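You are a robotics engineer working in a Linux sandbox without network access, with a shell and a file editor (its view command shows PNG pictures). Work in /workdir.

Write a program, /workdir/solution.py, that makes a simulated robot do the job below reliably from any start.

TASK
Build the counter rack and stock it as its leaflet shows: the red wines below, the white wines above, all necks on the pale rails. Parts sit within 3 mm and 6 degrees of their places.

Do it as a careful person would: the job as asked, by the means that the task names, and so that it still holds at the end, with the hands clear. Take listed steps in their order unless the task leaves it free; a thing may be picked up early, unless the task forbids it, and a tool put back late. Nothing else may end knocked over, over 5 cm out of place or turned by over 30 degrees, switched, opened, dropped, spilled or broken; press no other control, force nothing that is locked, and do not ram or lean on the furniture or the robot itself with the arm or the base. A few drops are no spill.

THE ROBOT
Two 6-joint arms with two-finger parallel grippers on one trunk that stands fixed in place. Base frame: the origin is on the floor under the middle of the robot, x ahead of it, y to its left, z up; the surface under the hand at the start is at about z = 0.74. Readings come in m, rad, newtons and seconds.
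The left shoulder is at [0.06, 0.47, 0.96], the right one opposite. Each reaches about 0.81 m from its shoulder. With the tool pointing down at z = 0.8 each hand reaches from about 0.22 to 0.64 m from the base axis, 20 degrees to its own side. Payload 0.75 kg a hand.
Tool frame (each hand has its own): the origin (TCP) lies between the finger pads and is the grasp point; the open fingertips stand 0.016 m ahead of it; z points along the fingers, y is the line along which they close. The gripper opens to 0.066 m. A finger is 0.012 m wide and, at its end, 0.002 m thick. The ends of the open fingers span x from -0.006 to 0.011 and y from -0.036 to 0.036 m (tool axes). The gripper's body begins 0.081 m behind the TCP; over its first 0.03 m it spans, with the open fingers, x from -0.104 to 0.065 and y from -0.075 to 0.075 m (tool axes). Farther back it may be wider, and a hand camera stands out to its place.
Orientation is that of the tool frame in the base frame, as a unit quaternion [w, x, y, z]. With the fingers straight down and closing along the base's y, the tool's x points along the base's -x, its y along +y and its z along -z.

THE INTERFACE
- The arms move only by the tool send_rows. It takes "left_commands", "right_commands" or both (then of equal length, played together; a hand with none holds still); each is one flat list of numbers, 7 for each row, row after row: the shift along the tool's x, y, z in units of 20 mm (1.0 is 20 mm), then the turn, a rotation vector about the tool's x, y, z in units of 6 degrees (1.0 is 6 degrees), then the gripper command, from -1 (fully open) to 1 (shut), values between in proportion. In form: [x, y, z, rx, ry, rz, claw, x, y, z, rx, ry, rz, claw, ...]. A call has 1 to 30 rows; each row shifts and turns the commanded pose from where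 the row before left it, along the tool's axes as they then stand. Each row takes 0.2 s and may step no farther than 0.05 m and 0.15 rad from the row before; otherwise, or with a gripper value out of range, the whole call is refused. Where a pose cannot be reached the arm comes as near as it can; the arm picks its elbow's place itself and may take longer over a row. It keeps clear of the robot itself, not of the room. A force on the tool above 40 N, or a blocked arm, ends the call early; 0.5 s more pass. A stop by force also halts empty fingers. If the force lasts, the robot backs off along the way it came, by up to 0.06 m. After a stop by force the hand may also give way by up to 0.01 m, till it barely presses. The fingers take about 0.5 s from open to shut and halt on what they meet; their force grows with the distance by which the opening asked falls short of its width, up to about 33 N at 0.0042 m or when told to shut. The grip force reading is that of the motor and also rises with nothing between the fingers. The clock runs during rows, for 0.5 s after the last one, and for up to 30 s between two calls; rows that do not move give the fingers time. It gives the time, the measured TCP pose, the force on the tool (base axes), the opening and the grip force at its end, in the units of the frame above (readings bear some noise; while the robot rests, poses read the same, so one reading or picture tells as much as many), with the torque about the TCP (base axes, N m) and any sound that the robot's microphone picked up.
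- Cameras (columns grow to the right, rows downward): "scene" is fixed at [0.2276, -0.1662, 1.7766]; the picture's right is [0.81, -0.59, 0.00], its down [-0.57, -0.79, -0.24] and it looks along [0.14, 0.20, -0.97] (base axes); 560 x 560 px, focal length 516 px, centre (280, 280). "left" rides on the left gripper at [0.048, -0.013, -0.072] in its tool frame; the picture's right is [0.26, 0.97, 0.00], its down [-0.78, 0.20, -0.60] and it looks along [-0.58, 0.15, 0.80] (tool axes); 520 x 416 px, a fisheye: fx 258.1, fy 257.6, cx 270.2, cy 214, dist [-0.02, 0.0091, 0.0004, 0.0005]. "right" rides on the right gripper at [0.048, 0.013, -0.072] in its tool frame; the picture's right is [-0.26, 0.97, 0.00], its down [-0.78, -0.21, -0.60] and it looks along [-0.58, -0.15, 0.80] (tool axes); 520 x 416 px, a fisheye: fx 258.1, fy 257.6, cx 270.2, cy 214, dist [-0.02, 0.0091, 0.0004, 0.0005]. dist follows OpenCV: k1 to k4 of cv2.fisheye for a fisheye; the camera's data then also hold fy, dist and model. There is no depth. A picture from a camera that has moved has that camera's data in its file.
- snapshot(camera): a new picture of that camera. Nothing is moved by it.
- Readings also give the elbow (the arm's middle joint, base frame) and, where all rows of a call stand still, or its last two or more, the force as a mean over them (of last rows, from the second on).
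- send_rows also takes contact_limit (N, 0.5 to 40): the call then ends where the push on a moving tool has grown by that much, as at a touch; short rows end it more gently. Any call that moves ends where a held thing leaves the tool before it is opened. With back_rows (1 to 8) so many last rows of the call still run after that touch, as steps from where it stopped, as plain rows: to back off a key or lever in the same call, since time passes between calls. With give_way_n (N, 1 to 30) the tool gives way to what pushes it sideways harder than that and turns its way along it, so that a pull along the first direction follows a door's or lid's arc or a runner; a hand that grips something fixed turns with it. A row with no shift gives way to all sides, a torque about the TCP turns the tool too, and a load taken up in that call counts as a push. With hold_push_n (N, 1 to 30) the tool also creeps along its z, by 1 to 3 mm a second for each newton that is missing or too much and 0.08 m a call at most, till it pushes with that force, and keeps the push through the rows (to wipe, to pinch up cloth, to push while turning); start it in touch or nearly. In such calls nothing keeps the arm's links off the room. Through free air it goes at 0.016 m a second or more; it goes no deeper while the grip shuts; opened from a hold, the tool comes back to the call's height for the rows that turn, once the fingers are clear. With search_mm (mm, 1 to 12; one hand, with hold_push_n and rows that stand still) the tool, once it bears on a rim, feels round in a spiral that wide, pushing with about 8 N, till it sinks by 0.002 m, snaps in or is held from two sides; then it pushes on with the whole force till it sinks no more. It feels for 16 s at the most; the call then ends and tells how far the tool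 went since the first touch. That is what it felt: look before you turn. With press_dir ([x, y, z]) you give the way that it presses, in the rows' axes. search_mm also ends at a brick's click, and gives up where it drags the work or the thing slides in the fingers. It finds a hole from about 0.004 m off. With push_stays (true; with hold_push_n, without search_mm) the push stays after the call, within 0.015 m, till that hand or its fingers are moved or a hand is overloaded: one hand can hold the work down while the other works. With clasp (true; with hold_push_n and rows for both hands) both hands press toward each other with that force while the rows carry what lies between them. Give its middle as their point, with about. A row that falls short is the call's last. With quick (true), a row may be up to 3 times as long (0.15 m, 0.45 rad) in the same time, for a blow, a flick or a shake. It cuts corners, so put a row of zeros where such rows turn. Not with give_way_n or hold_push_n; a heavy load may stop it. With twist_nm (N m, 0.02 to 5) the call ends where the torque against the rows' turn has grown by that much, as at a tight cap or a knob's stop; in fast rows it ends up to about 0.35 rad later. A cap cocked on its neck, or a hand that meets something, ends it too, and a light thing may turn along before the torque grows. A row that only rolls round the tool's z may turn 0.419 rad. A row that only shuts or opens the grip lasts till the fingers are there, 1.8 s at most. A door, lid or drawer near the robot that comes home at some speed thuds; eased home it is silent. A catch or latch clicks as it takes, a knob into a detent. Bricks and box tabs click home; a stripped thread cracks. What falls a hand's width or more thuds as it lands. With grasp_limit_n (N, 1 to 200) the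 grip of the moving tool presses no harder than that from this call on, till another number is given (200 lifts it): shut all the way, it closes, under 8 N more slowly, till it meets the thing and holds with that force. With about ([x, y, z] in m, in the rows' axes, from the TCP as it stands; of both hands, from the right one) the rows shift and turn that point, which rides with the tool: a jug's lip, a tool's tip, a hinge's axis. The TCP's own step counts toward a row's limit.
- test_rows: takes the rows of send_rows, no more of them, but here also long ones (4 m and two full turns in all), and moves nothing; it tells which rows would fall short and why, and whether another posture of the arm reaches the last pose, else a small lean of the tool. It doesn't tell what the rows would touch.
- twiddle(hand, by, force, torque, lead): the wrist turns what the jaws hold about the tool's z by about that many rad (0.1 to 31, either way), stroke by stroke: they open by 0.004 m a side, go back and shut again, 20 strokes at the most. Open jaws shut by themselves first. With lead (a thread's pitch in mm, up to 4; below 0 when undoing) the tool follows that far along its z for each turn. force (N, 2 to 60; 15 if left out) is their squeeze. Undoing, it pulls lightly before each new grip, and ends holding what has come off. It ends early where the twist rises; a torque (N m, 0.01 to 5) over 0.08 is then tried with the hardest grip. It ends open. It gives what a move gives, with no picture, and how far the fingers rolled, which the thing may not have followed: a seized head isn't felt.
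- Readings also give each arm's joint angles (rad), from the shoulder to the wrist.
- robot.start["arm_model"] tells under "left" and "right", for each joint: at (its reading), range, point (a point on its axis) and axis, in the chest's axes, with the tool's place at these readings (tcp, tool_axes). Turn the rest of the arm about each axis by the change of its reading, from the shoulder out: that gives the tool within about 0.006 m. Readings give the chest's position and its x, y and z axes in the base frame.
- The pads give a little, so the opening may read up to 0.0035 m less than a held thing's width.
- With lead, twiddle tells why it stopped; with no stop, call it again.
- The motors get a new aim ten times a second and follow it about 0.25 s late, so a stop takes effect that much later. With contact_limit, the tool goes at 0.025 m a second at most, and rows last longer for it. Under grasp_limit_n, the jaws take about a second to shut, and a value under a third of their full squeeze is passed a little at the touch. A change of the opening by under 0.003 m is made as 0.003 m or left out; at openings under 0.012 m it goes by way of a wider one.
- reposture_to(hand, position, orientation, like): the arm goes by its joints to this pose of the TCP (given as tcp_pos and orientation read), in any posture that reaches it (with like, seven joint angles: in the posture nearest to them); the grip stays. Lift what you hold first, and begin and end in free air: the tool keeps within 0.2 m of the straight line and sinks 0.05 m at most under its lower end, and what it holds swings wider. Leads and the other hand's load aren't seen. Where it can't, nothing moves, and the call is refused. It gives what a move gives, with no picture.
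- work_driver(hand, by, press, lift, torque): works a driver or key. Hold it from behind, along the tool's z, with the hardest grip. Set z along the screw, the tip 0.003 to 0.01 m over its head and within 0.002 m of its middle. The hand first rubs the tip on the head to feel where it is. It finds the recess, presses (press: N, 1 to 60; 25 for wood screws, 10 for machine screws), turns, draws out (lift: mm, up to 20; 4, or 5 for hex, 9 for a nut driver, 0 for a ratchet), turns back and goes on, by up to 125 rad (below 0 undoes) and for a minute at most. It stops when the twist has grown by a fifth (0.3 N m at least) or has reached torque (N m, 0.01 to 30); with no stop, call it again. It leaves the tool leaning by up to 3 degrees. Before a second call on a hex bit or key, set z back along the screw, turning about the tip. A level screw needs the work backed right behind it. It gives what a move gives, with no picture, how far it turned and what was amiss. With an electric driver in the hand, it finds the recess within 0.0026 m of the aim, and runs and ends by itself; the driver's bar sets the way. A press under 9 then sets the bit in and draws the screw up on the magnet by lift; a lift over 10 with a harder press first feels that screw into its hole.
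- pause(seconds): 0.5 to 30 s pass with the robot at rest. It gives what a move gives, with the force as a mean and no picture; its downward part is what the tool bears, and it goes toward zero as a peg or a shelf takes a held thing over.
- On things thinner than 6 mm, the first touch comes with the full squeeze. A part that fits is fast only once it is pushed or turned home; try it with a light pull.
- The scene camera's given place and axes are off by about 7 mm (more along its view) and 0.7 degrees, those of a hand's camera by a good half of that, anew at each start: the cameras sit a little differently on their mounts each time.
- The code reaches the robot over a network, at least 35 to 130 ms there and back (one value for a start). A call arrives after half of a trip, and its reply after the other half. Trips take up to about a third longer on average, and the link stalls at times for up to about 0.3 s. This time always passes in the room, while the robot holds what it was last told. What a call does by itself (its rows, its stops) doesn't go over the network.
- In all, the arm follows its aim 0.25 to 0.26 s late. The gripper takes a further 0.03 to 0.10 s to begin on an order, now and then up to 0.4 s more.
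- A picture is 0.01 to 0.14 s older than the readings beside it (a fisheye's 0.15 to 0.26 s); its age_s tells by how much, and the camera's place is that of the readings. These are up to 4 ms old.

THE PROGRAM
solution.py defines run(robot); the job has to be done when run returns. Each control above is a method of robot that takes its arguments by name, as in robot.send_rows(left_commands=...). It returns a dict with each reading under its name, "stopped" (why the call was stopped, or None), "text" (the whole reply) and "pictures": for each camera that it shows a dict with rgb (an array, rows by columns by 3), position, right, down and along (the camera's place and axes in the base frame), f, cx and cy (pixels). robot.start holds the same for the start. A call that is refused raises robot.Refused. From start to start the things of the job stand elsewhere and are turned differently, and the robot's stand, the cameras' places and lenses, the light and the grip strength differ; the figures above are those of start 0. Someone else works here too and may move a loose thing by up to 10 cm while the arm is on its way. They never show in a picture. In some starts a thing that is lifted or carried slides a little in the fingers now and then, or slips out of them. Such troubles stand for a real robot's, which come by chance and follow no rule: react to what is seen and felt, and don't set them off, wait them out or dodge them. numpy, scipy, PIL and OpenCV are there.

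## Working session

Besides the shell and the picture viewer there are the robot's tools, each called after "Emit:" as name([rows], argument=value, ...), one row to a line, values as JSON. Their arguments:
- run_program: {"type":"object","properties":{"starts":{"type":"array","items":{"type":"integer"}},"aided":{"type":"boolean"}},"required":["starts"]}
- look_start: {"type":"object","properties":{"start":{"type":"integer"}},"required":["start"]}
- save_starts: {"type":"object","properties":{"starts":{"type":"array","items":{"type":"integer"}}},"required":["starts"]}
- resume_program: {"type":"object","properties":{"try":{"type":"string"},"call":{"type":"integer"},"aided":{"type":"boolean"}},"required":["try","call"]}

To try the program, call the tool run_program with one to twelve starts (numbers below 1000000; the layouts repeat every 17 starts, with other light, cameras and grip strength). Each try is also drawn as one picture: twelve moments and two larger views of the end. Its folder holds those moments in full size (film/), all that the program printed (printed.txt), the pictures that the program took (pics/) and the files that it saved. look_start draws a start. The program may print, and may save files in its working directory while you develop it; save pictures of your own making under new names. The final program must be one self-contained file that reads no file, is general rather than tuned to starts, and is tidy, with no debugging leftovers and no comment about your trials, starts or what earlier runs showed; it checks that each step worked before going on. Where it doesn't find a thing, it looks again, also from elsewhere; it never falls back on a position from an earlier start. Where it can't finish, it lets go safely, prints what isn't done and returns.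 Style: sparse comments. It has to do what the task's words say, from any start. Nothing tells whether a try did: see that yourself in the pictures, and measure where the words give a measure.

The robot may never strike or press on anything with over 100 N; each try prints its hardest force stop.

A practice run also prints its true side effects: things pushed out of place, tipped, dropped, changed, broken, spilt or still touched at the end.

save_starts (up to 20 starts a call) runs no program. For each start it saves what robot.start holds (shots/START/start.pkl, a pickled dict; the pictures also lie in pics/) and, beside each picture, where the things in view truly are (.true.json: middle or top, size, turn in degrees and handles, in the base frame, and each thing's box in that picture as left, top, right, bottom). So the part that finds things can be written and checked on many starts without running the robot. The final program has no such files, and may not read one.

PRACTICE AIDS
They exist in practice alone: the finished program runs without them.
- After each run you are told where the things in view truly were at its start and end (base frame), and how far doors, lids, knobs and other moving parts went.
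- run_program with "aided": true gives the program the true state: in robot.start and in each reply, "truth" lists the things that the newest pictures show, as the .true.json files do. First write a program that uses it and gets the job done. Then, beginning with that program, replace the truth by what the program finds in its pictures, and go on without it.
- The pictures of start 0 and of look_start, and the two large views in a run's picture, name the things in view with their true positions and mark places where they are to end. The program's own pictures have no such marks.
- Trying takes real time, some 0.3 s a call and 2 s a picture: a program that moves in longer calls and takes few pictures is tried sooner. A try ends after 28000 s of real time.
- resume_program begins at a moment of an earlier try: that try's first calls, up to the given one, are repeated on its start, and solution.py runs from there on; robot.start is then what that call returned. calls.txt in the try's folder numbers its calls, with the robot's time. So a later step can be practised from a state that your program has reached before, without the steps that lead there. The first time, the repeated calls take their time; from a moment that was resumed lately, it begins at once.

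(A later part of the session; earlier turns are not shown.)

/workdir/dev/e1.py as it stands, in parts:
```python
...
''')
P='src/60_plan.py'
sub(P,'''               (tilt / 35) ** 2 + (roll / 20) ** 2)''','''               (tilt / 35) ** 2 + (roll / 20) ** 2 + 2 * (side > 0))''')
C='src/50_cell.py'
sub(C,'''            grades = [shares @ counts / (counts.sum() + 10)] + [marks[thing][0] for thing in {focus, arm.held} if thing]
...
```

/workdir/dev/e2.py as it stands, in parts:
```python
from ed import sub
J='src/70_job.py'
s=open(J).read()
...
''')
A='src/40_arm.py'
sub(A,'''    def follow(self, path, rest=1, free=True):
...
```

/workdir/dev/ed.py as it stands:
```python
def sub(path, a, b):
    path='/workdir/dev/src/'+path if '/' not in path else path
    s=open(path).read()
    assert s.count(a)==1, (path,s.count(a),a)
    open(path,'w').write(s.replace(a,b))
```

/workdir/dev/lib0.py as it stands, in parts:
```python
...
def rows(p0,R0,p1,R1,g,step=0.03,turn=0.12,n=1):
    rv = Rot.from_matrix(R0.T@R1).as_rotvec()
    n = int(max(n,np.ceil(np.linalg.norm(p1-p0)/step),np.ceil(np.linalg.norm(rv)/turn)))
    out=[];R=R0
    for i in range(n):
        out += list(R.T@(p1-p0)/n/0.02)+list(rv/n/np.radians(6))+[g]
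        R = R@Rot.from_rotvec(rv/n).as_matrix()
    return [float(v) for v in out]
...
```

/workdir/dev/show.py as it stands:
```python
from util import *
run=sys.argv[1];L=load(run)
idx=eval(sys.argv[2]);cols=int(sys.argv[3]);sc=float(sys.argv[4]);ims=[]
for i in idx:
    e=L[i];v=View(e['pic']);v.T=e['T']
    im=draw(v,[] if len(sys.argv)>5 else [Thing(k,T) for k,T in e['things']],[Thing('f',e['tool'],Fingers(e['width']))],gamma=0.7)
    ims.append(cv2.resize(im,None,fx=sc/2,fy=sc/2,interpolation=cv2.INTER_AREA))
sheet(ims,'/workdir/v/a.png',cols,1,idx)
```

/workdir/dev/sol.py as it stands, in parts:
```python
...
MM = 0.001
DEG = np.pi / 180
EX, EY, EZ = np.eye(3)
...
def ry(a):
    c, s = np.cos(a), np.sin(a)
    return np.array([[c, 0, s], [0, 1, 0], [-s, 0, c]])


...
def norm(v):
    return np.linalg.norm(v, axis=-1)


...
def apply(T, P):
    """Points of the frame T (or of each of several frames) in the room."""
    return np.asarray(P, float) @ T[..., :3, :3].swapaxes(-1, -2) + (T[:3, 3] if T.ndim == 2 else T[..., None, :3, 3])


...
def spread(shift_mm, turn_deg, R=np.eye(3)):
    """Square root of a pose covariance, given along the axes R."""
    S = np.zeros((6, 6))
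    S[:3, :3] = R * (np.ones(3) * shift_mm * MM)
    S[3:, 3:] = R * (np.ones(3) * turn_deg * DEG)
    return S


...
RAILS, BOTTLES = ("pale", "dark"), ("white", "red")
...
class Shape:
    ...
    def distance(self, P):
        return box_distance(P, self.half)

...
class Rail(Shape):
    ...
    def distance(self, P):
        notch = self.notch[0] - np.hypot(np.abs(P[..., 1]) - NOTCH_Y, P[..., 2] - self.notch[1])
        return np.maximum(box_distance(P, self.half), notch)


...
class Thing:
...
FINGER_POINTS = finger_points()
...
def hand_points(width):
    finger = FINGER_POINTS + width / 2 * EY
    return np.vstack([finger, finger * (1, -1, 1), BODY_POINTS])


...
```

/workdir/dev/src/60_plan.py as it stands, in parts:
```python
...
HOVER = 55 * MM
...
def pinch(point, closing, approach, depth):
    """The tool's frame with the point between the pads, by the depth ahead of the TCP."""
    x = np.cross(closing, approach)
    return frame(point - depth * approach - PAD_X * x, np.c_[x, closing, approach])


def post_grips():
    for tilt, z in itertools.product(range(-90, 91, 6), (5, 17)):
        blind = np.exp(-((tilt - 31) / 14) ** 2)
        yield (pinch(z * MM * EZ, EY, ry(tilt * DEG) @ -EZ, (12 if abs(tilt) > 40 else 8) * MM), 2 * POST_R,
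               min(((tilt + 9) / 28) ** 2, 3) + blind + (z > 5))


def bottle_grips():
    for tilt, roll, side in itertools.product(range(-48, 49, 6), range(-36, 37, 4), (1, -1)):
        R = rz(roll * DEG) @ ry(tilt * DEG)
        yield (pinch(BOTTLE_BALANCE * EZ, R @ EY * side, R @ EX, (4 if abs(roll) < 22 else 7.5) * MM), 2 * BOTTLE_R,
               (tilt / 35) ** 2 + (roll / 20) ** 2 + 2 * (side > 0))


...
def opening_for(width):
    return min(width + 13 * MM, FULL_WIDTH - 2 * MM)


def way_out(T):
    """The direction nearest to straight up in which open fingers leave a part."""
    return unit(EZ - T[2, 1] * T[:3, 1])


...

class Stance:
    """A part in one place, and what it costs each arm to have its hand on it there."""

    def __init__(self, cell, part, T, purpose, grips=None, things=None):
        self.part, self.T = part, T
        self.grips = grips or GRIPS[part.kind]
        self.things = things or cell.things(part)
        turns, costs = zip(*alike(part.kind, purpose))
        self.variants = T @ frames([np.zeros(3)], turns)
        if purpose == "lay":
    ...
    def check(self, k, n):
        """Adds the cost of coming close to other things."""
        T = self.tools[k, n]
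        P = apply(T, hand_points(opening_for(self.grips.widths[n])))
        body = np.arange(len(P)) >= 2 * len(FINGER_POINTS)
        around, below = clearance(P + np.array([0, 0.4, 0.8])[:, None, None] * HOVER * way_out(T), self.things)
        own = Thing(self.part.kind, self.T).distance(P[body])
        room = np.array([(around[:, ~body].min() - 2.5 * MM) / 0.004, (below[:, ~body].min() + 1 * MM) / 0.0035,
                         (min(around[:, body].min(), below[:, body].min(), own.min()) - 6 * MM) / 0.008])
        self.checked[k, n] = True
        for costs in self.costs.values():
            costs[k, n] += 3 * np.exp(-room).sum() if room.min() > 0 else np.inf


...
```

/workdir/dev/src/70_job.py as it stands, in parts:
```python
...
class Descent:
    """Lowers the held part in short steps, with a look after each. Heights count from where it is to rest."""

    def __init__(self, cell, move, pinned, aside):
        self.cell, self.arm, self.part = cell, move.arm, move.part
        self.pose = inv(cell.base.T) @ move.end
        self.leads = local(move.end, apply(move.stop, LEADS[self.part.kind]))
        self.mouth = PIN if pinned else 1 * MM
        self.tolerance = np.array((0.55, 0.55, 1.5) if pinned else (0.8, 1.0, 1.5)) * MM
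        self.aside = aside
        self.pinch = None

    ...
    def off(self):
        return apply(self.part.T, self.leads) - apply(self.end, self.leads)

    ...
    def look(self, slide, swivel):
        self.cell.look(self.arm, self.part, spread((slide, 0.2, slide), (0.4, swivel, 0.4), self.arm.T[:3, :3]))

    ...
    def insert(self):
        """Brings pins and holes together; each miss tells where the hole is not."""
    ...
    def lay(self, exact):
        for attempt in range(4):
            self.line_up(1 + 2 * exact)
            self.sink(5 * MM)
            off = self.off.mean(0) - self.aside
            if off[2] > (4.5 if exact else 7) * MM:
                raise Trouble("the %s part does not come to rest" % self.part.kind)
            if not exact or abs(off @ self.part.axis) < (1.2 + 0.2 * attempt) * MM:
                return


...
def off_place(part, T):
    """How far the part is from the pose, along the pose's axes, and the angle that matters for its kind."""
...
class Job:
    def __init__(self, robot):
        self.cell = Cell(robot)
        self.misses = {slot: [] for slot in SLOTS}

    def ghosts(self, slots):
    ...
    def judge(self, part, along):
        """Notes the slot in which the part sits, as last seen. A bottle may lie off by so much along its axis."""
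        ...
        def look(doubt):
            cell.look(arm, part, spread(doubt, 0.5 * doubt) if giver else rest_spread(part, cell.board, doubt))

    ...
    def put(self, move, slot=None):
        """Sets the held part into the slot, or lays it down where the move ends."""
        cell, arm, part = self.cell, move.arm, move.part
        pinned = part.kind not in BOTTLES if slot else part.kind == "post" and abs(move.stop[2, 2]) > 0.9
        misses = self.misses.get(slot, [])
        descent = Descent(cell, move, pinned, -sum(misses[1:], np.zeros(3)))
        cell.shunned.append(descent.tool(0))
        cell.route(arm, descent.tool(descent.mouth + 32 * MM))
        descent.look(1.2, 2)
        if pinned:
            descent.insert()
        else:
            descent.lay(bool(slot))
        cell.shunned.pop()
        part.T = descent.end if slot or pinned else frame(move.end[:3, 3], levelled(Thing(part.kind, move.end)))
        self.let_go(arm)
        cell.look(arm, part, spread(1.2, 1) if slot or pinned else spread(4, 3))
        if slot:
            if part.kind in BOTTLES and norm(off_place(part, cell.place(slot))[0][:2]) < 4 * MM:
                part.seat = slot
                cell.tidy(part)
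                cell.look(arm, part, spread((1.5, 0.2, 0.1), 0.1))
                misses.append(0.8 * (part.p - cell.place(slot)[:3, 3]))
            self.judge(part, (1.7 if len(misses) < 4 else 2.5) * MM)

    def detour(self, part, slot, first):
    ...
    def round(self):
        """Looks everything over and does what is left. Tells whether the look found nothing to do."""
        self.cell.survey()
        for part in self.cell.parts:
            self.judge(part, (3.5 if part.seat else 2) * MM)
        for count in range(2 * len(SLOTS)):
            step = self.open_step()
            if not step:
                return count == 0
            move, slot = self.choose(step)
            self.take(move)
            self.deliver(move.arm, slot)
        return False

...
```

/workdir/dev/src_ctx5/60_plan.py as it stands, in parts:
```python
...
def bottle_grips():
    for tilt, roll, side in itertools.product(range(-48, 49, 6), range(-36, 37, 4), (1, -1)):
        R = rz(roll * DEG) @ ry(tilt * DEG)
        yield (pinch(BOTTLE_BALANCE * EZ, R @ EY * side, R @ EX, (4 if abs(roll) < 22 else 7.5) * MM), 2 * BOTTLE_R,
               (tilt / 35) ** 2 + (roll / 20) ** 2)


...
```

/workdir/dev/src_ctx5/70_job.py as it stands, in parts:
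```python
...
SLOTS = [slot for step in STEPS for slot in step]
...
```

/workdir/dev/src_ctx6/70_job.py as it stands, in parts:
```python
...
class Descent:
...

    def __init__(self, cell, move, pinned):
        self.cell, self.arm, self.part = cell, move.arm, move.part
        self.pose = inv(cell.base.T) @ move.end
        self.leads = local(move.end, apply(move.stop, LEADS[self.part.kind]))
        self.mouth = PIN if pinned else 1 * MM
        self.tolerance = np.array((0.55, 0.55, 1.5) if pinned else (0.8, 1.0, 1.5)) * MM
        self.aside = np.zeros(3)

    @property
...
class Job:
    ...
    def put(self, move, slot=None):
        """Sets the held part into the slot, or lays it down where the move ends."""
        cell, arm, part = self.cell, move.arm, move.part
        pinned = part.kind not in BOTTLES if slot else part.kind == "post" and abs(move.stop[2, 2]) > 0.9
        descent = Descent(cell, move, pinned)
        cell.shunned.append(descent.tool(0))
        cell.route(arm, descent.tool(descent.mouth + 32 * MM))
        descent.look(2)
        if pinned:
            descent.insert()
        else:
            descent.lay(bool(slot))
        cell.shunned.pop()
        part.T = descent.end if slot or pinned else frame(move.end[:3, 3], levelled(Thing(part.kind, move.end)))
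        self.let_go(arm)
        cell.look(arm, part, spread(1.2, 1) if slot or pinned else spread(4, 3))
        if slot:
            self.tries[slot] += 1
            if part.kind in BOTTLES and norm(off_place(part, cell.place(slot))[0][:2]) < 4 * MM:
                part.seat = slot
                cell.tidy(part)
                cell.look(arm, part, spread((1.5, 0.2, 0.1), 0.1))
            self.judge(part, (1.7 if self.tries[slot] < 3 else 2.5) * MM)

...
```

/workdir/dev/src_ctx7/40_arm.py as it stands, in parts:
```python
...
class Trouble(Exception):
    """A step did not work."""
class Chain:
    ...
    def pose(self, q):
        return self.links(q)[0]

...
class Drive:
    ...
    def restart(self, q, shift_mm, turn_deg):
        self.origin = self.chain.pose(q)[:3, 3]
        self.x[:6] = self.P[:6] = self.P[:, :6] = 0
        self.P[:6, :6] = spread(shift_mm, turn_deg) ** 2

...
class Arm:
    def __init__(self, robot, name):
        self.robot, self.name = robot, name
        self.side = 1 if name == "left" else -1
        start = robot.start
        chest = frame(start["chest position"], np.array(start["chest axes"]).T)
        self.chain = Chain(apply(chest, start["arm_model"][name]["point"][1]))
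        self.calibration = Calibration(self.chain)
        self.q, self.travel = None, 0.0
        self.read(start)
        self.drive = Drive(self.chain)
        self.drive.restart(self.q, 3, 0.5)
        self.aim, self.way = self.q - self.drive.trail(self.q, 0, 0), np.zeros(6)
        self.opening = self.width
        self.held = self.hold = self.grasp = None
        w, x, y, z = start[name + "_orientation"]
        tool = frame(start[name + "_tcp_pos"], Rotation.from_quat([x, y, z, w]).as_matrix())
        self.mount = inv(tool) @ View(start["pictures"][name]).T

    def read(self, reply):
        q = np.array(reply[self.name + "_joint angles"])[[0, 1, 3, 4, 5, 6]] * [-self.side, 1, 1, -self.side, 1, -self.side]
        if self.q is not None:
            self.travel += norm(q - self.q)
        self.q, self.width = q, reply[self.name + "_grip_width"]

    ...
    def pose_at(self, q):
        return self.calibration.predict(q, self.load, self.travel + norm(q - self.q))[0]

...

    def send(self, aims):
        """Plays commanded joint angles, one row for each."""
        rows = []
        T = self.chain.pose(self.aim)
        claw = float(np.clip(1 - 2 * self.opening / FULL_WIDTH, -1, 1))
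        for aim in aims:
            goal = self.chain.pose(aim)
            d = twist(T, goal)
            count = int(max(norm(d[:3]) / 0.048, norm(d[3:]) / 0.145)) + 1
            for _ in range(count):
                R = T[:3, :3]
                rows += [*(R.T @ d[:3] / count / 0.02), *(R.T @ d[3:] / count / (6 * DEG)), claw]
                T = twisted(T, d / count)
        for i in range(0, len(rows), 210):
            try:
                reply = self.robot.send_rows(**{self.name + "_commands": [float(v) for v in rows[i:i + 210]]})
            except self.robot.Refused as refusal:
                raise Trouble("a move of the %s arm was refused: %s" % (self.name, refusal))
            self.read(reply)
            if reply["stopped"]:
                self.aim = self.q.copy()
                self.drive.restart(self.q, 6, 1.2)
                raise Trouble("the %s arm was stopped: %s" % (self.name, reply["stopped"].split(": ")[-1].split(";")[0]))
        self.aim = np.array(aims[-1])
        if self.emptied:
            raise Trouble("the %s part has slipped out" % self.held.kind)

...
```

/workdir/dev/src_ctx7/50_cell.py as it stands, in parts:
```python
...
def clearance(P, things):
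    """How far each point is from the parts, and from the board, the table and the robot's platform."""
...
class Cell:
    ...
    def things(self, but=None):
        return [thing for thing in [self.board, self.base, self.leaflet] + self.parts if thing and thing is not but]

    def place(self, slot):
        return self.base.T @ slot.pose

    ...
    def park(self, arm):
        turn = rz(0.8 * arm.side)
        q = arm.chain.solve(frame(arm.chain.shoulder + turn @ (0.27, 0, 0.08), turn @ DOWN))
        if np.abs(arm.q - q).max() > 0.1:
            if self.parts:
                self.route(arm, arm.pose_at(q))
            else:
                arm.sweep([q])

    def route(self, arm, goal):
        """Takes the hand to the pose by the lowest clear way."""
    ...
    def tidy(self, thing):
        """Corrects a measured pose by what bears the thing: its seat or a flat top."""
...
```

```bash
cd /workdir/dev; cat > t54.py <<'EOF'
import sys,glob,re,numpy as np
R=[]
for f in sorted(sum((glob.glob(f'/workdir/runs/{p}*/trace.txt') for p in sys.argv[1:]),[])):
    on=False
    for l in open(f):
        if 'TAKE' in l: kind=l.split()[2]+' '+l.split()[3][0]
        if 'PUT slot' in l and kind.split()[0] in('red','white'): on=True;held=[];after=[];tz=re.search(r'tool z \[(.*?)\]',l).group(1)
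        if not on: continue
        m=re.search(r'err\[(\S+) ',l)
        if m: (held if ' held ' in l else after).append(float(m.group(1)))
        if 'OFF' in l: off=float(re.search(r'OFF \[(\S+)',l).group(1))
        if 'TROUBLE' in l: on=False
        if 'JUDGE' in l:
            j=-float(re.search(r'(\S+)\]',l).group(1));on=False
            print(f.split('/')[-2][4:],kind,'z',tz,'| hand %.1f err %.1f | after %.1f err %.1f | true %.1f'%(off,np.mean(held[-2:]),j,after[-1],j-after[-1]))
            R.append([np.mean(held[-2:]),after[-1],j-after[-1],j-after[-1]-off+held[-1]])
R=np.array(R);print(R.mean(0),R.std(0),np.corrcoef(R[:,0],R[:,1])[0,1])
EOF
python t54.py 027 028
```

```text
start55 red l z 0.21 -0.21 -0.96 | hand 0.9 err 0.2 | after 0.5 err -0.2 | true 0.7
start55 red r z 0.21 0.16 -0.96 | hand 0.7 err -0.2 | after 0.4 err -0.3 | true 0.7
start55 red l z 0.20 -0.20 -0.96 | hand 0.4 err 0.1 | after -0.3 err -1.0 | true 0.7
start55 white r z 0.09 0.21 -0.97 | hand -0.5 err -0.1 | after -0.7 err -0.5 | true -0.2
start55 white r z 0.00 0.14 -0.99 | hand -0.8 err -0.6 | after -1.8 err -1.5 | true -0.3
start55 white r z -0.02 0.28 -0.96 | hand 0.4 err -0.2 | after 0.0 err -0.6 | true 0.6
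start59 red l z 0.11 -0.21 -0.97 | hand 0.3 err 0.6 | after -0.1 err 0.2 | true -0.3
start59 red l z 0.01 -0.14 -0.99 | hand -0.2 err 0.3 | after -0.2 err 0.1 | true -0.3
start59 white r z 0.11 0.28 -0.96 | hand 0.2 err -0.2 | after -0.1 err 0.2 | true -0.3
start59 white r z -0.00 0.13 -0.99 | hand -0.1 err 0.2 | after -0.2 err 0.2 | true -0.4
start60 red l z 0.11 -0.40 -0.91 | hand 0.1 err 0.5 | after 1.1 err 1.4 | true -0.3
start60 red l z 0.11 -0.21 -0.97 | hand 0.7 err -0.1 | after 0.0 err -0.7 | true 0.7
start60 white r z -0.00 0.13 -0.99 | hand 0.2 err -0.5 | after -0.1 err 0.2 | true -0.3
start60 white r z -0.01 0.14 -0.99 | hand -0.2 err 0.0 | after -0.6 err -0.2 | true -0.4
start64 red l z 0.10 -0.42 -0.90 | hand 0.4 err -0.5 | after 0.6 err 0.3 | true 0.3
start64 red l z 0.11 -0.20 -0.97 | hand 0.4 err 0.4 | after 0.7 err 0.6 | true 0.1
start64 white r z 0.21 0.41 -0.89 | hand 0.6 err 1.0 | after -0.2 err 0.7 | true -0.9
start64 white r z 0.12 0.20 -0.97 | hand 0.5 err -0.9 | after 0.6 err -0.6 | true 1.2
start65 red l z 0.30 -0.12 -0.95 | hand 0.0 err 0.2 | after -0.6 err -0.3 | true -0.3
start65 red r z 0.21 0.14 -0.97 | hand -0.9 err -0.3 | after -1.2 err -0.9 | true -0.3
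start65 red l z 0.20 -0.20 -0.96 | hand 0.8 err -0.9 | after 1.4 err -0.3 | true 1.7
start65 white r z 0.09 0.20 -0.97 | hand 0.3 err 0.5 | after -0.6 err -0.4 | true -0.2
start65 white r z 0.00 0.15 -0.99 | hand 0.6 err -0.1 | after -0.1 err -0.8 | true 0.7
start66 red l z 0.31 -0.12 -0.94 | hand -0.1 err 0.0 | after -0.5 err -0.2 | true -0.3
start66 red r z 0.21 0.14 -0.97 | hand 0.6 err -0.1 | after 0.3 err -0.4 | true 0.7
start66 red l z 0.11 -0.26 -0.96 | hand 0.5 err -0.2 | after 0.5 err -0.2 | true 0.7
start66 white r z 0.10 0.20 -0.97 | hand 0.1 err 0.4 | after -1.0 err -0.7 | true -0.3
start66 white r z -0.00 0.15 -0.99 | hand -0.5 err -0.7 | after -0.8 err -0.5 | true -0.3
start56 red l z 0.32 -0.16 -0.93 | hand -0.2 err -0.5 | after -1.1 err -1.5 | true 0.4
start56 red r z 0.01 0.01 -1.00 | hand -0.2 err 0.8 | after -0.2 err 0.7 | true -0.9
start56 red l z 0.01 -0.40 -0.91 | hand 0.2 err -1.2 | after -0.6 err -1.9 | true 1.3
start56 white r z 0.00 0.08 -1.00 | hand 0.6 err -0.9 | after 0.4 err -0.9 | true 1.3
start56 white r z -0.10 0.14 -0.99 | hand 0.7 err 0.9 | after 0.5 err 0.6 | true -0.1
start57 red l z 0.11 -0.40 -0.91 | hand -0.2 err 0.1 | after 0.5 err 0.8 | true -0.3
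start57 red l z -0.00 -0.21 -0.98 | hand 0.1 err 0.3 | after 0.1 err 0.3 | true -0.2
start57 white r z 0.11 0.40 -0.91 | hand 0.9 err -0.0 | after 0.2 err -0.6 | true 0.8
start57 white r z 0.10 0.22 -0.97 | hand 0.4 err 0.1 | after -0.0 err -0.6 | true 0.6
start58 red r z 0.11 0.40 -0.91 | hand 0.4 err 0.5 | after 0.3 err 0.5 | true -0.2
start58 red l z 0.22 -0.47 -0.85 | hand 0.3 err 0.5 | after 0.1 err 0.4 | true -0.3
start58 white r z -0.10 0.00 -0.99 | hand -0.3 err 0.2 | after -0.5 err -0.2 | true -0.3
start58 white r z -0.10 0.12 -0.99 | hand 0.5 err -0.2 | after 0.3 err -0.3 | true 0.6
start61 red l z 0.22 -0.14 -0.97 | hand 0.9 err 0.1 | after 0.6 err -0.1 | true 0.7
start61 red r z 0.21 0.13 -0.97 | hand 0.9 err -0.9 | after 0.6 err -1.1 | true 1.7
start61 red l z 0.11 -0.29 -0.95 | hand 0.5 err -0.2 | after 0.5 err -0.2 | true 0.7
start61 white r z 0.21 0.21 -0.95 | hand 0.2 err 0.3 | after -0.5 err -0.2 | true -0.3
start61 white r z 0.01 0.14 -0.99 | hand 0.2 err -0.6 | after 0.1 err -0.5 | true 0.6
start62 red l z 0.12 -0.21 -0.97 | hand -0.7 err 0.4 | after -0.9 err -0.6 | true -0.3
start62 red l z 0.01 -0.13 -0.99 | hand -0.1 err -0.0 | after 0.2 err 0.5 | true -0.3
start69 red l z 0.41 -0.26 -0.87 | hand 0.7 err 0.0 | after 0.3 err -0.4 | true 0.7
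start69 red r z 0.11 0.07 -0.99 | hand 0.5 err -0.2 | after 0.4 err -0.3 | true 0.7
start69 red l z 0.11 -0.47 -0.88 | hand 1.1 err 0.4 | after 0.7 err 0.1 | true 0.6
start69 white r z 0.12 0.08 -0.99 | hand -0.5 err 0.9 | after -1.2 err 0.1 | true -1.3
start69 white r z 0.00 0.14 -0.99 | hand -0.4 err 0.6 | after -0.6 err 0.7 | true -1.3
start70 red r z 0.11 0.41 -0.90 | hand -0.3 err 0.2 | after -0.5 err 0.4 | true -0.9
start70 red l z 0.22 -0.44 -0.87 | hand 1.1 err -0.0 | after -1.0 err -2.3 | true 1.3
start70 white r z -0.10 -0.01 -0.99 | hand 0.4 err -0.9 | after 0.7 err -0.7 | true 1.4
start70 white r z -0.11 0.12 -0.99 | hand -0.0 err 0.5 | after -0.1 err 0.9 | true -1.0
start71 red l z 0.32 -0.50 -0.81 | hand -0.7 err -0.5 | after -1.6 err -1.3 | true -0.3
start71 red r z 0.20 0.14 -0.97 | hand 1.0 err -0.9 | after 0.7 err -1.1 | true 1.8
start71 red l z 0.31 -0.46 -0.83 | hand -0.3 err 0.5 | after -2.7 err -2.4 | true -0.3
start71 red r z 0.41 -0.11 -0.90 | hand 3.1 err 0.4 | after 1.3 err -1.5 | true 2.8
start71 white r z 0.20 0.15 -0.97 | hand -0.1 err 0.3 | after -0.3 err -0.0 | true -0.3
start71 white r z 0.01 0.14 -0.99 | hand -0.3 err -0.1 | after -0.5 err -0.1 | true -0.4
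[-0.0015873  -0.3047619   0.1968254  -0.03650794] [0.49376817 0.74502127 0.79919965 0.22976979] 0.4979154226605113
```

```bash
cd /workdir/dev; awk '$1>=360 && $1<=408' ../runs/028_start62/trace.txt | cut -c1-230 | tail -32; python show.py 028_start62 "[101,102,103,104]" 2 1.4
```

```text
 360.2    follow 14 miss [0.9 1.4 -0.0] [4 -2 2 3 -1 3] F [6 -6 3] w 15.1
 360.2 in rack post 0.35
 360.2 SURVEY 10 re[372 33 796] wh[369 -248 776] wh[369 -336 776] re[371 -39 796] pa[547 -187 764] da[550 225 764] po[316 86 812] po[431 86 812] po[431 -92 812] po[334 -142 764]
 360.2 JUDGE red [-0.2 -0.2 -0.1] 0.2 deg seated
 360.2 JUDGE red [-0.3 -0.3 0.5] 0.1 deg seated
 360.2 JUDGE post [0.1 0.6 -0.1] 0.1 deg seated
 360.2 JUDGE post [0.0 0.4 -0.1] 0.2 deg seated
 360.2 JUDGE post [-0.1 0.8 -0.1] 0.2 deg seated
 360.2 TAKE post right cost 9.5 [0.334 -0.142 0.764] -> [0.316 -0.092 0.813] grip [-10 0 13] tool z [-0.36 0.22 -0.90] x [-0.56 0.72 0.40] 
 388.8    follow 21 miss [0.4 0.6 -0.9] [-0 3 -2 2 -2 -2] F [-7 -6 2] w 30.9
 388.8 look 101 c253 r 0.6s d[0.9 -0.7 0.2][0.0 0.1 0.0] board 0.64 base 0.66/205 focus 0.39/81 moved[4.3 3.7 -0.8] err[0.3 0.6 4.1] tilt 90
 390.5    follow 1 miss [0.9 0.6 1.1] [-2 -0 -3 4 2 -2] F [-7 -7 3] w 30.9
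 390.5 look 102 c255 r 0.2s d[-0.5 -0.4 -0.9][-0.1 0.1 0.1] board 0.65 base 0.65/211 focus 0.47/81 moved[-0.6 -0.2 -4.1] err[-0.1 0.2 -0.0] tilt 90
 391.8    follow 1 miss [0.5 -1.1 0.2] [-2 1 -2 -2 6 3] F [-7 -6 2] w 30.9
 393.6    follow 5 miss [-0.7 -0.6 -0.1] [0 -1 2 -2 1 2] F [2 0 4] w 30.9
 393.6   settled [-0.5 -0.4 1.9]
 395.0    follow 3 miss [0.1 0.4 2.3] [-1 -5 1 4 3 -5] F [4 1 7] w 31.2
 395.0 look 103 c259 r 0.2s d[-0.2 0.3 0.2][0.5 0.1 -0.2] board 0.64 base 0.48/149 focus 0.62/77 moved[-0.4 -0.5 0.0] err[-0.6 -0.3 -0.0] tilt 90
 396.2    follow 1 miss [0.6 1.7 6.4] [0 -14 0 4 7 9] F [-2 -3 12] w 31.2
 397.2    follow 1 miss [0.9 1.6 5.7] [0 -11 -3 2 9 9] F [-8 -7 16] w 32.0
 398.2    follow 1 miss [0.8 1.6 5.7] [0 -12 0 3 5 8] F [-3 -5 20] w 32.0
 398.2   settled [0.9 1.5 5.8]
 399.6 grip 0.0 -> 16.1
 402.2    follow 9 miss [0.4 -1.2 -4.5] [1 8 2 -8 -8 -11] F [2 3 -9] w 15.9
 402.2 look 104 c265 r 0.2s d[-0.5 0.2 -0.2][0.0 -0.1 0.1] board 0.64 base 0.61/217 held 0.67/59 slid[-1.5 0.2 2.1][-0.6 -1.6 0.4] err[0.0 -0.3 -0.5] tilt 91
 402.2 PUT slot cost 1.0 [0.316 -0.092 0.813] tool z [-0.54 0.71 -0.44]
 407.4 STOPPED stopped in row 20 (right hand): the held thing left the tool; the commanded pose is now the measured one
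 407.4 TROUBLE the right arm was stopped: the held thing left the tool
 407.4 FREE HANDS
```

View /workdir/v/a.png

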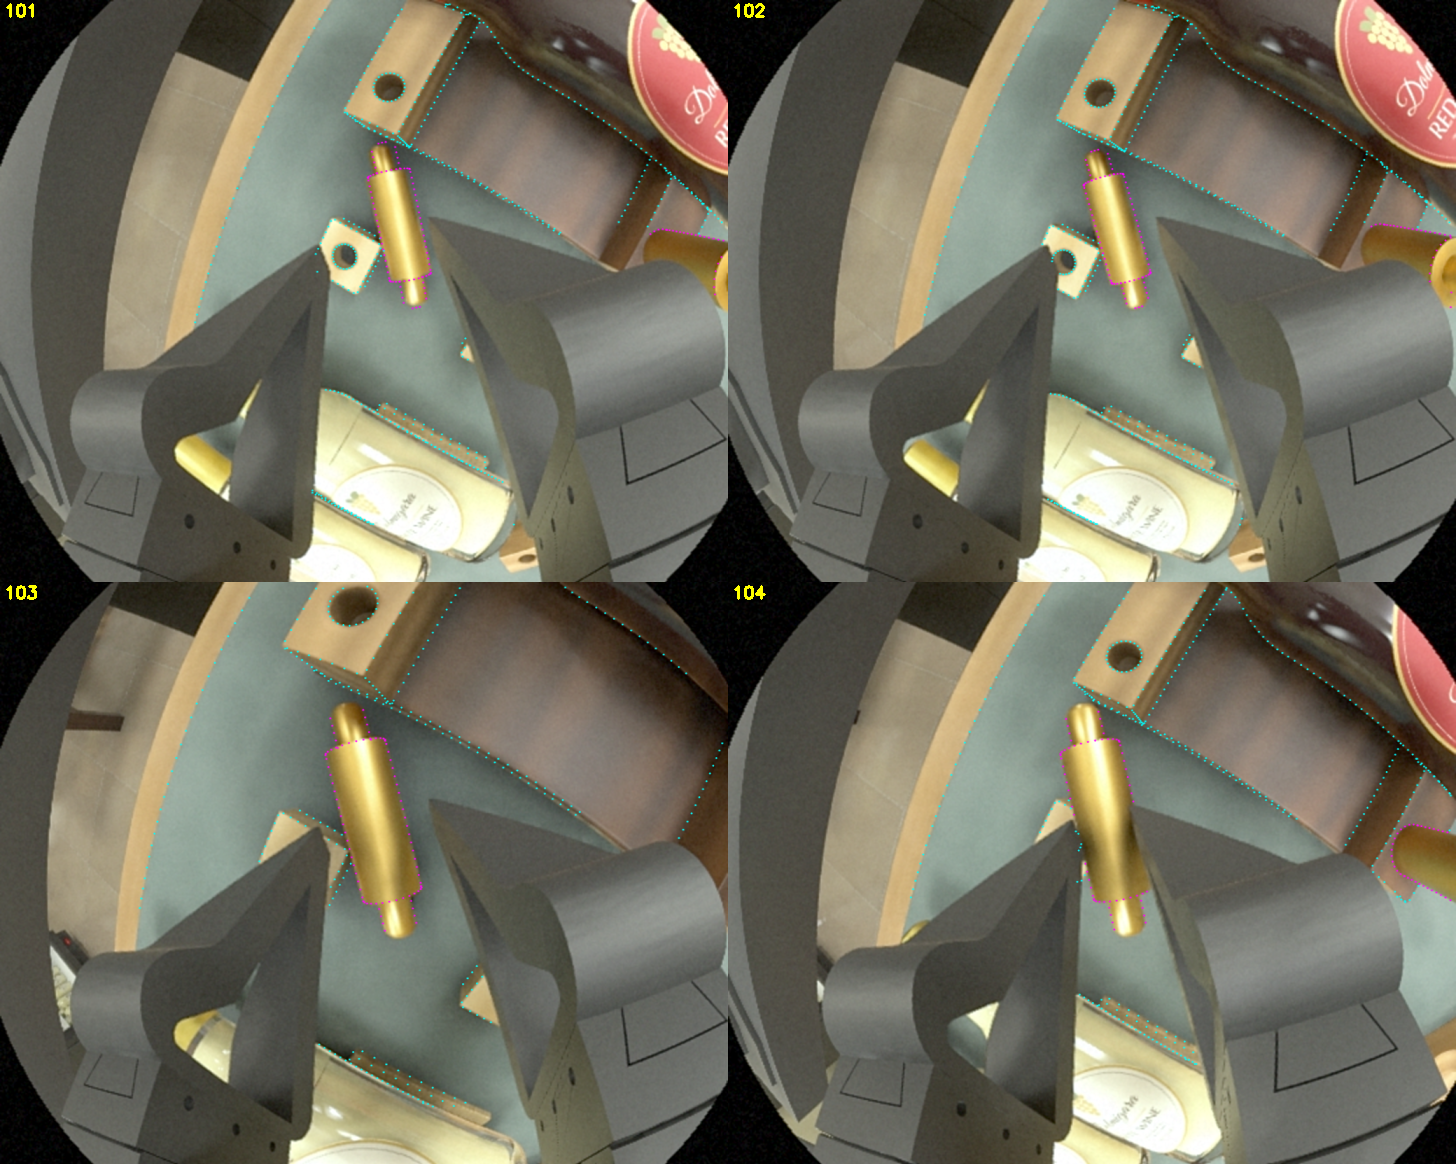

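```bash
cd /workdir/dev; cat > t55.py <<'EOF'
import sys,glob,re
for f in sorted(glob.glob('/workdir/runs/*/trace.txt')):
    n=0;out=[];tg=0;ph='';carried=0
    for l in open(f):
        try: t=float(l.split()[0])
        except: continue
        if 'TAKE' in l: kind=l.split()[2];n+=1;ph='take'
        if 'grip 0.0' in l: tg=t;ph='lift'
        if 'PUT' in l: ph='route'
        if 'LINE UP' in l: ph='line'
        if 'SINK' in l: ph='sink'
        if 'TROUBLE' in l and ('slipped' in l or 'left the tool' in l): out.append(f'DROP {kind}#{n} {ph} +{t-tg:.1f}s at {t:.0f}')
        m=re.search(r'slid\[(\S+) (\S+) (\S+)\]\[(\S+) (\S+) (\S+)\]',l)
        if m and ph!='sink':
            v=list(map(float,m.groups()))
            if sum(x*x for x in v[:3])>3.5**2 or sum(x*x for x in v[3:])>25: out.append(f'slide {kind}#{n} {ph} {v} at {t:.0f}')
    if n>4: print(f.split('/')[-2],n,'; '.join(out[:5]))
EOF
python t55.py
```

```text
011_start0 14 
012_start34 11 
012_start36 17 
012_start44 12 slide post#1 route [0.6, -0.0, -1.3, 1.0, 8.8, 0.0] at 103; slide post#7 lift [2.9, 0.2, 24.4, -0.9, 5.4, 2.0] at 321; slide post#7 route [0.9, -0.0, 4.1, 0.4, -4.8, -0.4] at 326; slide post#8 lift [3.7, -0.0, 16.9, -0.7, -0.6, -1.5] at 364
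012_start46 11 slide post#6 route [0.2, 0.0, -1.1, -0.4, 8.7, 0.2] at 262; slide pale#9 route [1.0, -0.1, 3.6, 0.2, -0.4, 0.2] at 366
015_start35 13 slide red#8 route [1.0, -0.1, 3.0, -0.0, -7.3, 0.1] at 460; slide red#8 route [0.6, -0.3, 1.9, -0.1, -5.6, 0.0] at 470; slide red#8 route [1.5, -0.1, 2.1, 0.3, -7.4, -0.2] at 476; slide red#8 route [-0.4, 0.1, -0.6, -0.3, -8.0, 0.4] at 512; slide red#9 route [-0.0, -0.0, 1.6, 0.2, 5.7, -0.0] at 621
015_start37 14 slide post#7 route [0.7, -0.0, -2.1, -0.9, 14.4, -1.2] at 536; slide post#7 route [0.2, 0.1, -2.1, 0.2, 10.6, 0.1] at 547; slide post#7 route [0.5, 0.3, -2.2, 0.1, 8.2, -0.5] at 562; slide post#8 route [0.0, 0.0, -1.8, -0.3, 10.0, -0.7] at 676; slide post#9 route [-0.3, 0.0, -2.4, -1.8, 8.0, -0.1] at 722
015_start39 12 slide post#5 route [0.4, 0.0, -1.5, -0.9, 9.8, 0.4] at 288
015_start40 11 slide dark#9 lift [3.4, 0.5, -4.0, 10.5, 0.2, 8.2] at 420
015_start41 19 slide post#1 route [0.6, 0.1, 0.3, -0.9, 5.1, 0.4] at 120; slide red#2 route [0.9, -0.3, 4.1, 0.2, -0.6, -0.3] at 150; DROP pale#8 route +4.8s at 364; slide red#11 route [0.4, -0.6, -8.3, -0.1, -6.2, 0.8] at 712; slide red#12 route [1.6, 0.1, -3.4, -0.3, 5.4, 0.6] at 836
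015_start42 11 DROP dark#7 route +4.7s at 318
023_start35 13 
023_start41 25 slide dark#23 lift [-3.1, -2.0, -2.6, -8.6, -3.9, 10.1] at 1020
023_start45 10 
023_start47 5 
023_start50 12 slide red#3 route [-0.6, 1.4, -0.3, -1.8, -6.6, 1.4] at 241
023_start54 12 slide dark#10 lift [1.3, 1.3, -2.4, 5.4, -0.2, 5.0] at 542
025_start22 11 
025_start36 17 
025_start37 14 
025_start45 7 
025_start47 12 
026_start22 20 
026_start37 20 
026_start45 20 
026_start47 17 
027_start55 13 
027_start59 10 slide white#10 line [-0.0, -0.6, -5.0, -0.5, 2.8, -0.2] at 448
027_start60 11 slide dark#8 lift [-2.0, -0.1, 4.1, 0.1, 1.1, -0.1] at 423; slide white#10 route [-1.5, -0.2, -7.5, 0.1, 1.9, 0.4] at 569
027_start64 10 slide post#3 lift [-2.4, -0.1, -2.6, -0.1, 0.8, -0.5] at 155; slide pale#8 lift [1.6, 0.0, -4.6, -2.2, 2.4, -0.0] at 384
027_start65 13 DROP post#5 lift +3.3s at 271
027_start66 12 DROP post#4 lift +2.7s at 220; slide dark#9 route [-1.5, -0.1, 3.4, -0.8, 0.1, -0.5] at 526; slide pale#10 lift [-2.3, 0.0, -3.4, -3.9, 0.3, 2.2] at 596
028_start56 11 
028_start57 10 slide dark#8 lift [5.5, 0.2, -8.1, 11.3, 3.0, 8.0] at 427
028_start58 12 slide dark#9 lift [-2.0, -0.2, -0.0, -7.0, -2.1, 9.8] at 481
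028_start61 12 
028_start62 7 DROP post#6 route +4.7s at 314; DROP post#7 route +7.8s at 407
028_start69 14 
028_start70 11 
028_start71 15 slide post#9 lift [3.1, -0.1, 16.8, 0.5, -0.1, 0.5] at 452; DROP post#9 route +4.8s at 454; slide dark#13 lift [1.1, 1.3, -2.1, 4.0, -0.5, 4.0] at 662
```

```bash
cd /workdir/dev; awk '$1>=432 && $1<=456' ../runs/028_start71/trace.txt | cut -c1-230 | tail -22; grep -E "SURVEY" ../runs/028_start71/trace.txt | cut -c1-250 | head -2;  awk '$1>=258 && $1<=273' ../runs/027_start65/trace.txt | cut -c1-230 | tail -8;  grep TAKE ../runs/027_start65/trace.txt | cut -c1-150 | head -6
```

```text
 436.2 JUDGE post [0.5 0.2 -0.6] 0.4 deg seated
 436.2 TAKE post right cost 0.2 [0.596 -0.409 0.786] -> [0.536 -0.183 0.813] grip [3 0 13] tool z [0.10 0.01 -0.99] x [-0.98 -0.14 -0.10] 
 440.3    follow 13 miss [0.2 -2.6 0.4] [-5 -0 -1 1 1 -1] F [3 -0 5] w 32.0
 440.3 look 140 c331 r 0.2s d[-0.3 1.5 1.4][0.1 0.0 0.2] board 0.79 base 0.00/0 focus 0.70/79 moved[-1.2 2.7 -0.0] err[-0.5 -0.8 0.5] tilt 0
 441.5    follow 1 miss [0.1 -0.6 -1.0] [0 1 2 -4 -4 4] F [3 0 2] w 32.0
 441.5 look 141 c333 r 0.2s d[0.0 0.4 -0.4][0.1 0.0 0.0] board 0.78 base 0.00/0 focus 0.68/82 moved[0.2 0.0 0.0] err[-0.3 -0.7 0.5] tilt 0
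 443.4    follow 4 miss [0.4 -0.5 0.5] [-0 1 -4 -2 4 -2] F [4 0 4] w 32.0
 443.4   settled [0.3 -0.5 2.5]
 444.7    follow 3 miss [0.9 -0.5 0.2] [-0 2 -4 -3 1 -2] F [3 1 4] w 32.0
 444.7 look 142 c336 r 0.2s d[-0.5 0.3 0.1][-0.1 0.1 -0.1] board 0.77 base 0.00/0 focus 0.68/99 moved[-0.1 0.1 0.0] err[-0.3 -0.7 0.5] tilt 0
 445.9    follow 1 miss [1.0 -0.3 1.8] [0 -3 0 -3 -2 0] F [4 1 5] w 32.0
 446.9    follow 1 miss [-0.1 1.5 -0.1] [0 0 0 9 -1 -5] F [6 1 2] w 32.0
 447.9    follow 1 miss [-0.4 0.6 -0.5] [0 0 2 4 -2 -5] F [-4 -0 0] w 32.0
 447.9   settled [-0.3 0.6 -0.6]
 449.3 grip 0.0 -> 16.8
 451.9    follow 9 miss [-1.3 0.3 -1.9] [2 3 0 -2 4 2] F [1 1 -8] w 16.8
 451.9 look 143 c342 r 0.3s d[0.3 -0.3 -0.3][-0.0 0.1 0.0] board 0.76 base 0.00/0 held 0.70/80 slid[3.1 -0.1 16.8][0.5 -0.1 0.5] err[-0.3 0.4 1.3] tilt 0
 451.9 PUT slot cost 0.1 [0.536 -0.183 0.813] tool z [0.06 0.08 -0.99]
 454.1 STOPPED stopped in row 4 (right hand): the held thing left the tool; the commanded pose is now the measured one
 454.1 TROUBLE the right arm was stopped: the held thing left the tool
 454.1 FREE HANDS
 455.6 grip 15.0 -> 15.0
  48.7 SURVEY 10 re[475 152 776] wh[475 -338 776] wh[475 -426 776] re[475 240 776] pa[643 -218 765] da[643 32 765] po[370 -180 786] po[595 -406 786] po[607 191 786] po[360 -37 785]
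 498.8 SURVEY 10 re[480 -58 796] wh[475 -338 776] wh[475 -426 776] re[478 -130 796] pa[643 -218 764] da[643 32 764] po[421 -182 812] po[422 -5 812] po[536 -4 813] po[587 -364 759]
 265.0 look 63 c165 r 0.2s d[0.7 -0.8 0.3][0.1 -0.2 0.1] board 0.80 base 0.00/0 focus 0.73/101 moved[0.0 -0.1 0.3] err[0.4 -0.1 0.7] tilt 0
 266.3    follow 1 miss [-0.5 -0.3 -0.1] [0 -0 0 0 3 -0] F [-12 -7 4] w 31.6
 266.3   settled [-0.7 -0.1 -0.1]
 267.7 grip 0.0 -> 17.0
 271.0 STOPPED stopped in row 10 (right hand): the held thing left the tool; the commanded pose is now the measured one
 271.0 TROUBLE the right arm was stopped: the held thing left the tool
 271.0 FREE HANDS
 272.4 grip 15.0 -> 15.0
  48.3 TAKE post right cost 0.2 [0.308 -0.064 0.786] -> [0.454 -0.193 0.785] grip [3 0 13] tool z [0.07 0.08 -0.99] x [-0.67 -0.74 -0.10] 
 117.0 TAKE red left cost 3.0 [0.420 0.213 0.776] -> [0.421 0.003 0.796] grip [-5 -1 -20] tool z [0.31 -0.13 -0.94] x [-0.95 -0.05 -0.31] 
 159.9 TAKE red right cost 1.1 [0.422 0.002 0.796] -> [0.422 -0.070 0.796] grip [-5 1 -21] tool z [0.21 0.14 -0.97] x [-0.98 0.03 -0.21] 
 204.5 TAKE red left cost 3.3 [0.420 0.301 0.776] -> [0.422 0.003 0.796] grip [-5 -1 -21] tool z [0.21 -0.20 -0.96] x [-0.98 -0.04 -0.20] 
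 245.7 TAKE post right cost 0.7 [0.629 -0.130 0.785] -> [0.367 0.055 0.813] grip [-0 0 14] tool z [0.38 0.16 -0.91] x [-0.83 -0.37 -0.41] 
 317.6 TAKE post right cost 1.5 [0.627 -0.128 0.785] -> [0.367 0.055 0.813] grip [-0 0 14] tool z [0.18 0.36 -0.91] x [-0.40 -0.82 -0.41] 
```

```bash
cd /workdir/dev && cat > /tmp/e.py <<'EOF'
from ed import sub
# stretched start
sub('40_arm.py','''        self.side = 1 if name == "left" else -1
''','''        self.side = 1 if name == "left" else -1
        self.signs = np.array([-self.side, 1, 1, -self.side, 1, -self.side])
''')
sub('40_arm.py','''np.array(reply[self.name + "_joint angles"])[[0, 1, 3, 4, 5, 6]] * [-self.side, 1, 1, -self.side, 1, -self.side]''',
'''np.delete(reply[self.name + "_joint angles"], 2) * self.signs''')
sub('40_arm.py','''    def send(self, aims):
''','''    def order(self, control, **arguments):
        try:
            reply = control(**arguments)
        except self.robot.Refused as refusal:
            raise Trouble("a move of the %s arm was refused: %s" % (self.name, refusal))
        self.read(reply)
        if reply["stopped"]:
            self.aim = self.q.copy()
            self.drive.restart(self.q, 6, 1.2)
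            raise Trouble("the %s arm was stopped: %s" % (self.name, reply["stopped"].split(": ")[-1].split(";")[0]))

    def reposture(self, q):
        """Goes by the joints; rows can't be relied on to bend a straight elbow."""
        T = self.chain.pose(q)
        self.order(self.robot.reposture_to, hand=self.name, position=T[:3, 3].tolist(),
                   orientation=np.roll(Rotation.from_matrix(T[:3, :3]).as_quat(), 1).tolist(),
                   like=np.insert(q * self.signs, 2, 0).tolist())
        self.aim = q
        self.drive.restart(q, 3, 0.5)

    def send(self, aims):
''')
sub('40_arm.py','''            try:
                reply = self.robot.send_rows(**{self.name + "_commands": [float(v) for v in rows[i:i + 210]]})
            except self.robot.Refused as refusal:
                raise Trouble("a move of the %s arm was refused: %s" % (self.name, refusal))
            self.read(reply)
            if reply["stopped"]:
                self.aim = self.q.copy()
                self.drive.restart(self.q, 6, 1.2)
                raise Trouble("the %s arm was stopped: %s" % (self.name, reply["stopped"].split(": ")[-1].split(";")[0]))
''','''            self.order(self.robot.send_rows, **{self.name + "_commands": [float(v) for v in rows[i:i + 210]]})
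''')
sub('50_cell.py','''                self.route(arm, arm.pose_at(q))
            else:
''','''                self.route(arm, arm.pose_at(q))
            elif arm.q[2] < 0.5:
                arm.reposture(q)
            else:
''')
# bottles: trust the look in the hand
sub('60_plan.py','''    for tilt, roll, side in itertools.product(range(-48, 49, 6), range(-36, 37, 4), (1, -1)):''','''    for tilt, roll in itertools.product(range(-48, 49, 6), range(-36, 37, 4)):''')
sub('60_plan.py','''R @ EY * side, R @ EX, (4 if''','''R @ -EY, R @ EX, (4 if''')
sub('60_plan.py',''' + (roll / 20) ** 2 + 2 * (side > 0))''',''' + (roll / 20) ** 2)''')
sub('70_job.py','''    def __init__(self, cell, move, pinned, aside):''','''    def __init__(self, cell, move, pinned):''')
sub('70_job.py','''        self.aside = aside
''','''        self.aside = np.zeros(3)
''')
sub('70_job.py','''self.off.mean(0) - self.aside''','''self.off.mean(0)''')
sub('70_job.py','''        self.misses = {slot: [] for slot in SLOTS}
''','')
sub('70_job.py','''        misses = self.misses.get(slot, [])
        descent = Descent(cell, move, pinned, -sum(misses[1:], np.zeros(3)))
''','''        descent = Descent(cell, move, pinned)
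''')
sub('70_job.py','''            if part.kind in BOTTLES and norm(off_place(part, cell.place(slot))[0][:2]) < 4 * MM:
                part.seat = slot
                cell.tidy(part)
                cell.look(arm, part, spread((1.5, 0.2, 0.1), 0.1))
                misses.append(0.8 * (part.p - cell.place(slot)[:3, 3]))
            self.judge(part, (1.7 if len(misses) < 4 else 2.5) * MM)
''','''            self.judge(part, 3.5 * MM)
''')
sub('70_job.py','(3.5 if part.seat else 2) * MM','(3.5 if part.seat else 1.5) * MM')
# tight grips
sub('60_plan.py','''               min(((tilt + 9) / 28) ** 2, 3) + blind + (z > 5))
''','''               min(((tilt + 9) / 28) ** 2, 3) + blind + (z > 5))
    # A post that lies against something is taken with the very tips, or by a pin.
    for tilt, (z, depth, width) in itertools.product((-102, -90, -78, 78, 90, 102), ((0, 15, 13), (15, 15, 13), (29, 13, 8))):
        yield pinch(z * MM * EZ, EY, ry(tilt * DEG) @ -EZ, depth * MM), width * MM, 8
''')
sub('60_plan.py','''class Stance:
''','''def closeness(T, width, part, things):
    """The cost of an open hand in this pose coming close to things; infinite if it would touch them."""
    P = apply(T, hand_points(opening_for(width)))
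    body = np.arange(len(P)) >= 2 * len(FINGER_POINTS)
    around, below = clearance(P + np.array([0, 0.4, 0.8])[:, None, None] * HOVER * way_out(T), things)
    room = np.array([(around[:, ~body].min() - 2.5 * MM) / 0.004, (below[:, ~body].min() + 1 * MM) / 0.0035,
                     (min(around[:, body].min(), below[:, body].min(), part.distance(P[body]).min()) - 6 * MM) / 0.008])
    return 3 * np.exp(-room).sum() if room.min() > 0 else np.inf


class Stance:
''')
sub('60_plan.py','''        """Adds the cost of coming close to other things."""
        T = self.tools[k, n]
        P = apply(T, hand_points(opening_for(self.grips.widths[n])))
        body = np.arange(len(P)) >= 2 * len(FINGER_POINTS)
        around, below = clearance(P + np.array([0, 0.4, 0.8])[:, None, None] * HOVER * way_out(T), self.things)
        own = Thing(self.part.kind, self.T).distance(P[body])
        room = np.array([(around[:, ~body].min() - 2.5 * MM) / 0.004, (below[:, ~body].min() + 1 * MM) / 0.0035,
                         (min(around[:, body].min(), below[:, body].min(), own.min()) - 6 * MM) / 0.008])
        self.checked[k, n] = True
        for costs in self.costs.values():
            costs[k, n] += 3 * np.exp(-room).sum() if room.min() > 0 else np.inf
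''','''        cost = closeness(self.tools[k, n], self.grips.widths[n], Thing(self.part.kind, self.T), self.things)
        self.checked[k, n] = True
        for costs in self.costs.values():
            costs[k, n] += cost
''')
EOF
PYTHONPATH=. python /tmp/e.py && ./build.sh dev
```

```text
(no output)
```

```bash
cd /workdir/dev && python - <<'EOF'
import glob,re,numpy as np
R=[]
for f in sorted(glob.glob('/workdir/runs/02[3-8]*/trace.txt')):
    for l in open(f):
        if 'TAKE' in l: kind=l.split()[2]
        if 'settled' in l: s=list(map(float,re.search(r'\[(.*)\]',l).group(1).split()))
        if 'grip 0.0' in l:
            R.append(np.linalg.norm(s))
            if R[-1]>2.2: print(f.split('/')[-2],l.split()[0],kind,s)
print(len(R),np.percentile(R,[50,90,99]))
EOF
```

```text
023_start41 638.0 red [-0.5, 0.1, -2.2]
023_start41 758.5 red [-0.3, -2.1, -1.0]
023_start41 873.3 post [0.8, 1.1, 2.1]
023_start54 488.6 pale [-2.4, -0.7, -1.5]
024_start47 193.8 post [0.1, -0.2, 3.2]
024_start47 205.2 post [0.3, 0.7, 2.7]
024_start47 237.8 post [-0.1, -1.3, -1.8]
025_start22 264.3 post [1.8, 0.4, 1.9]
025_start37 261.8 post [1.6, 1.1, 1.7]
025_start47 252.8 post [-1.6, -0.9, -2.7]
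026_start22 157.8 post [0.1, -2.3, -2.9]
026_start36 132.6 post [1.3, 1.6, 2.1]
026_start37 763.7 post [-1.2, -0.8, -1.9]
026_start47 96.2 post [0.6, 1.3, -3.4]
027_start60 420.3 dark [0.5, -1.0, 2.5]
027_start64 381.7 pale [0.6, 0.4, 2.3]
027_start65 390.4 post [-0.9, 0.7, -3.0]
028_start58 392.1 post [-0.4, -2.2, -2.6]
028_start62 399.6 post [0.9, 1.5, 5.8]
411 [0.86023253 1.53297097 3.25940512]
```

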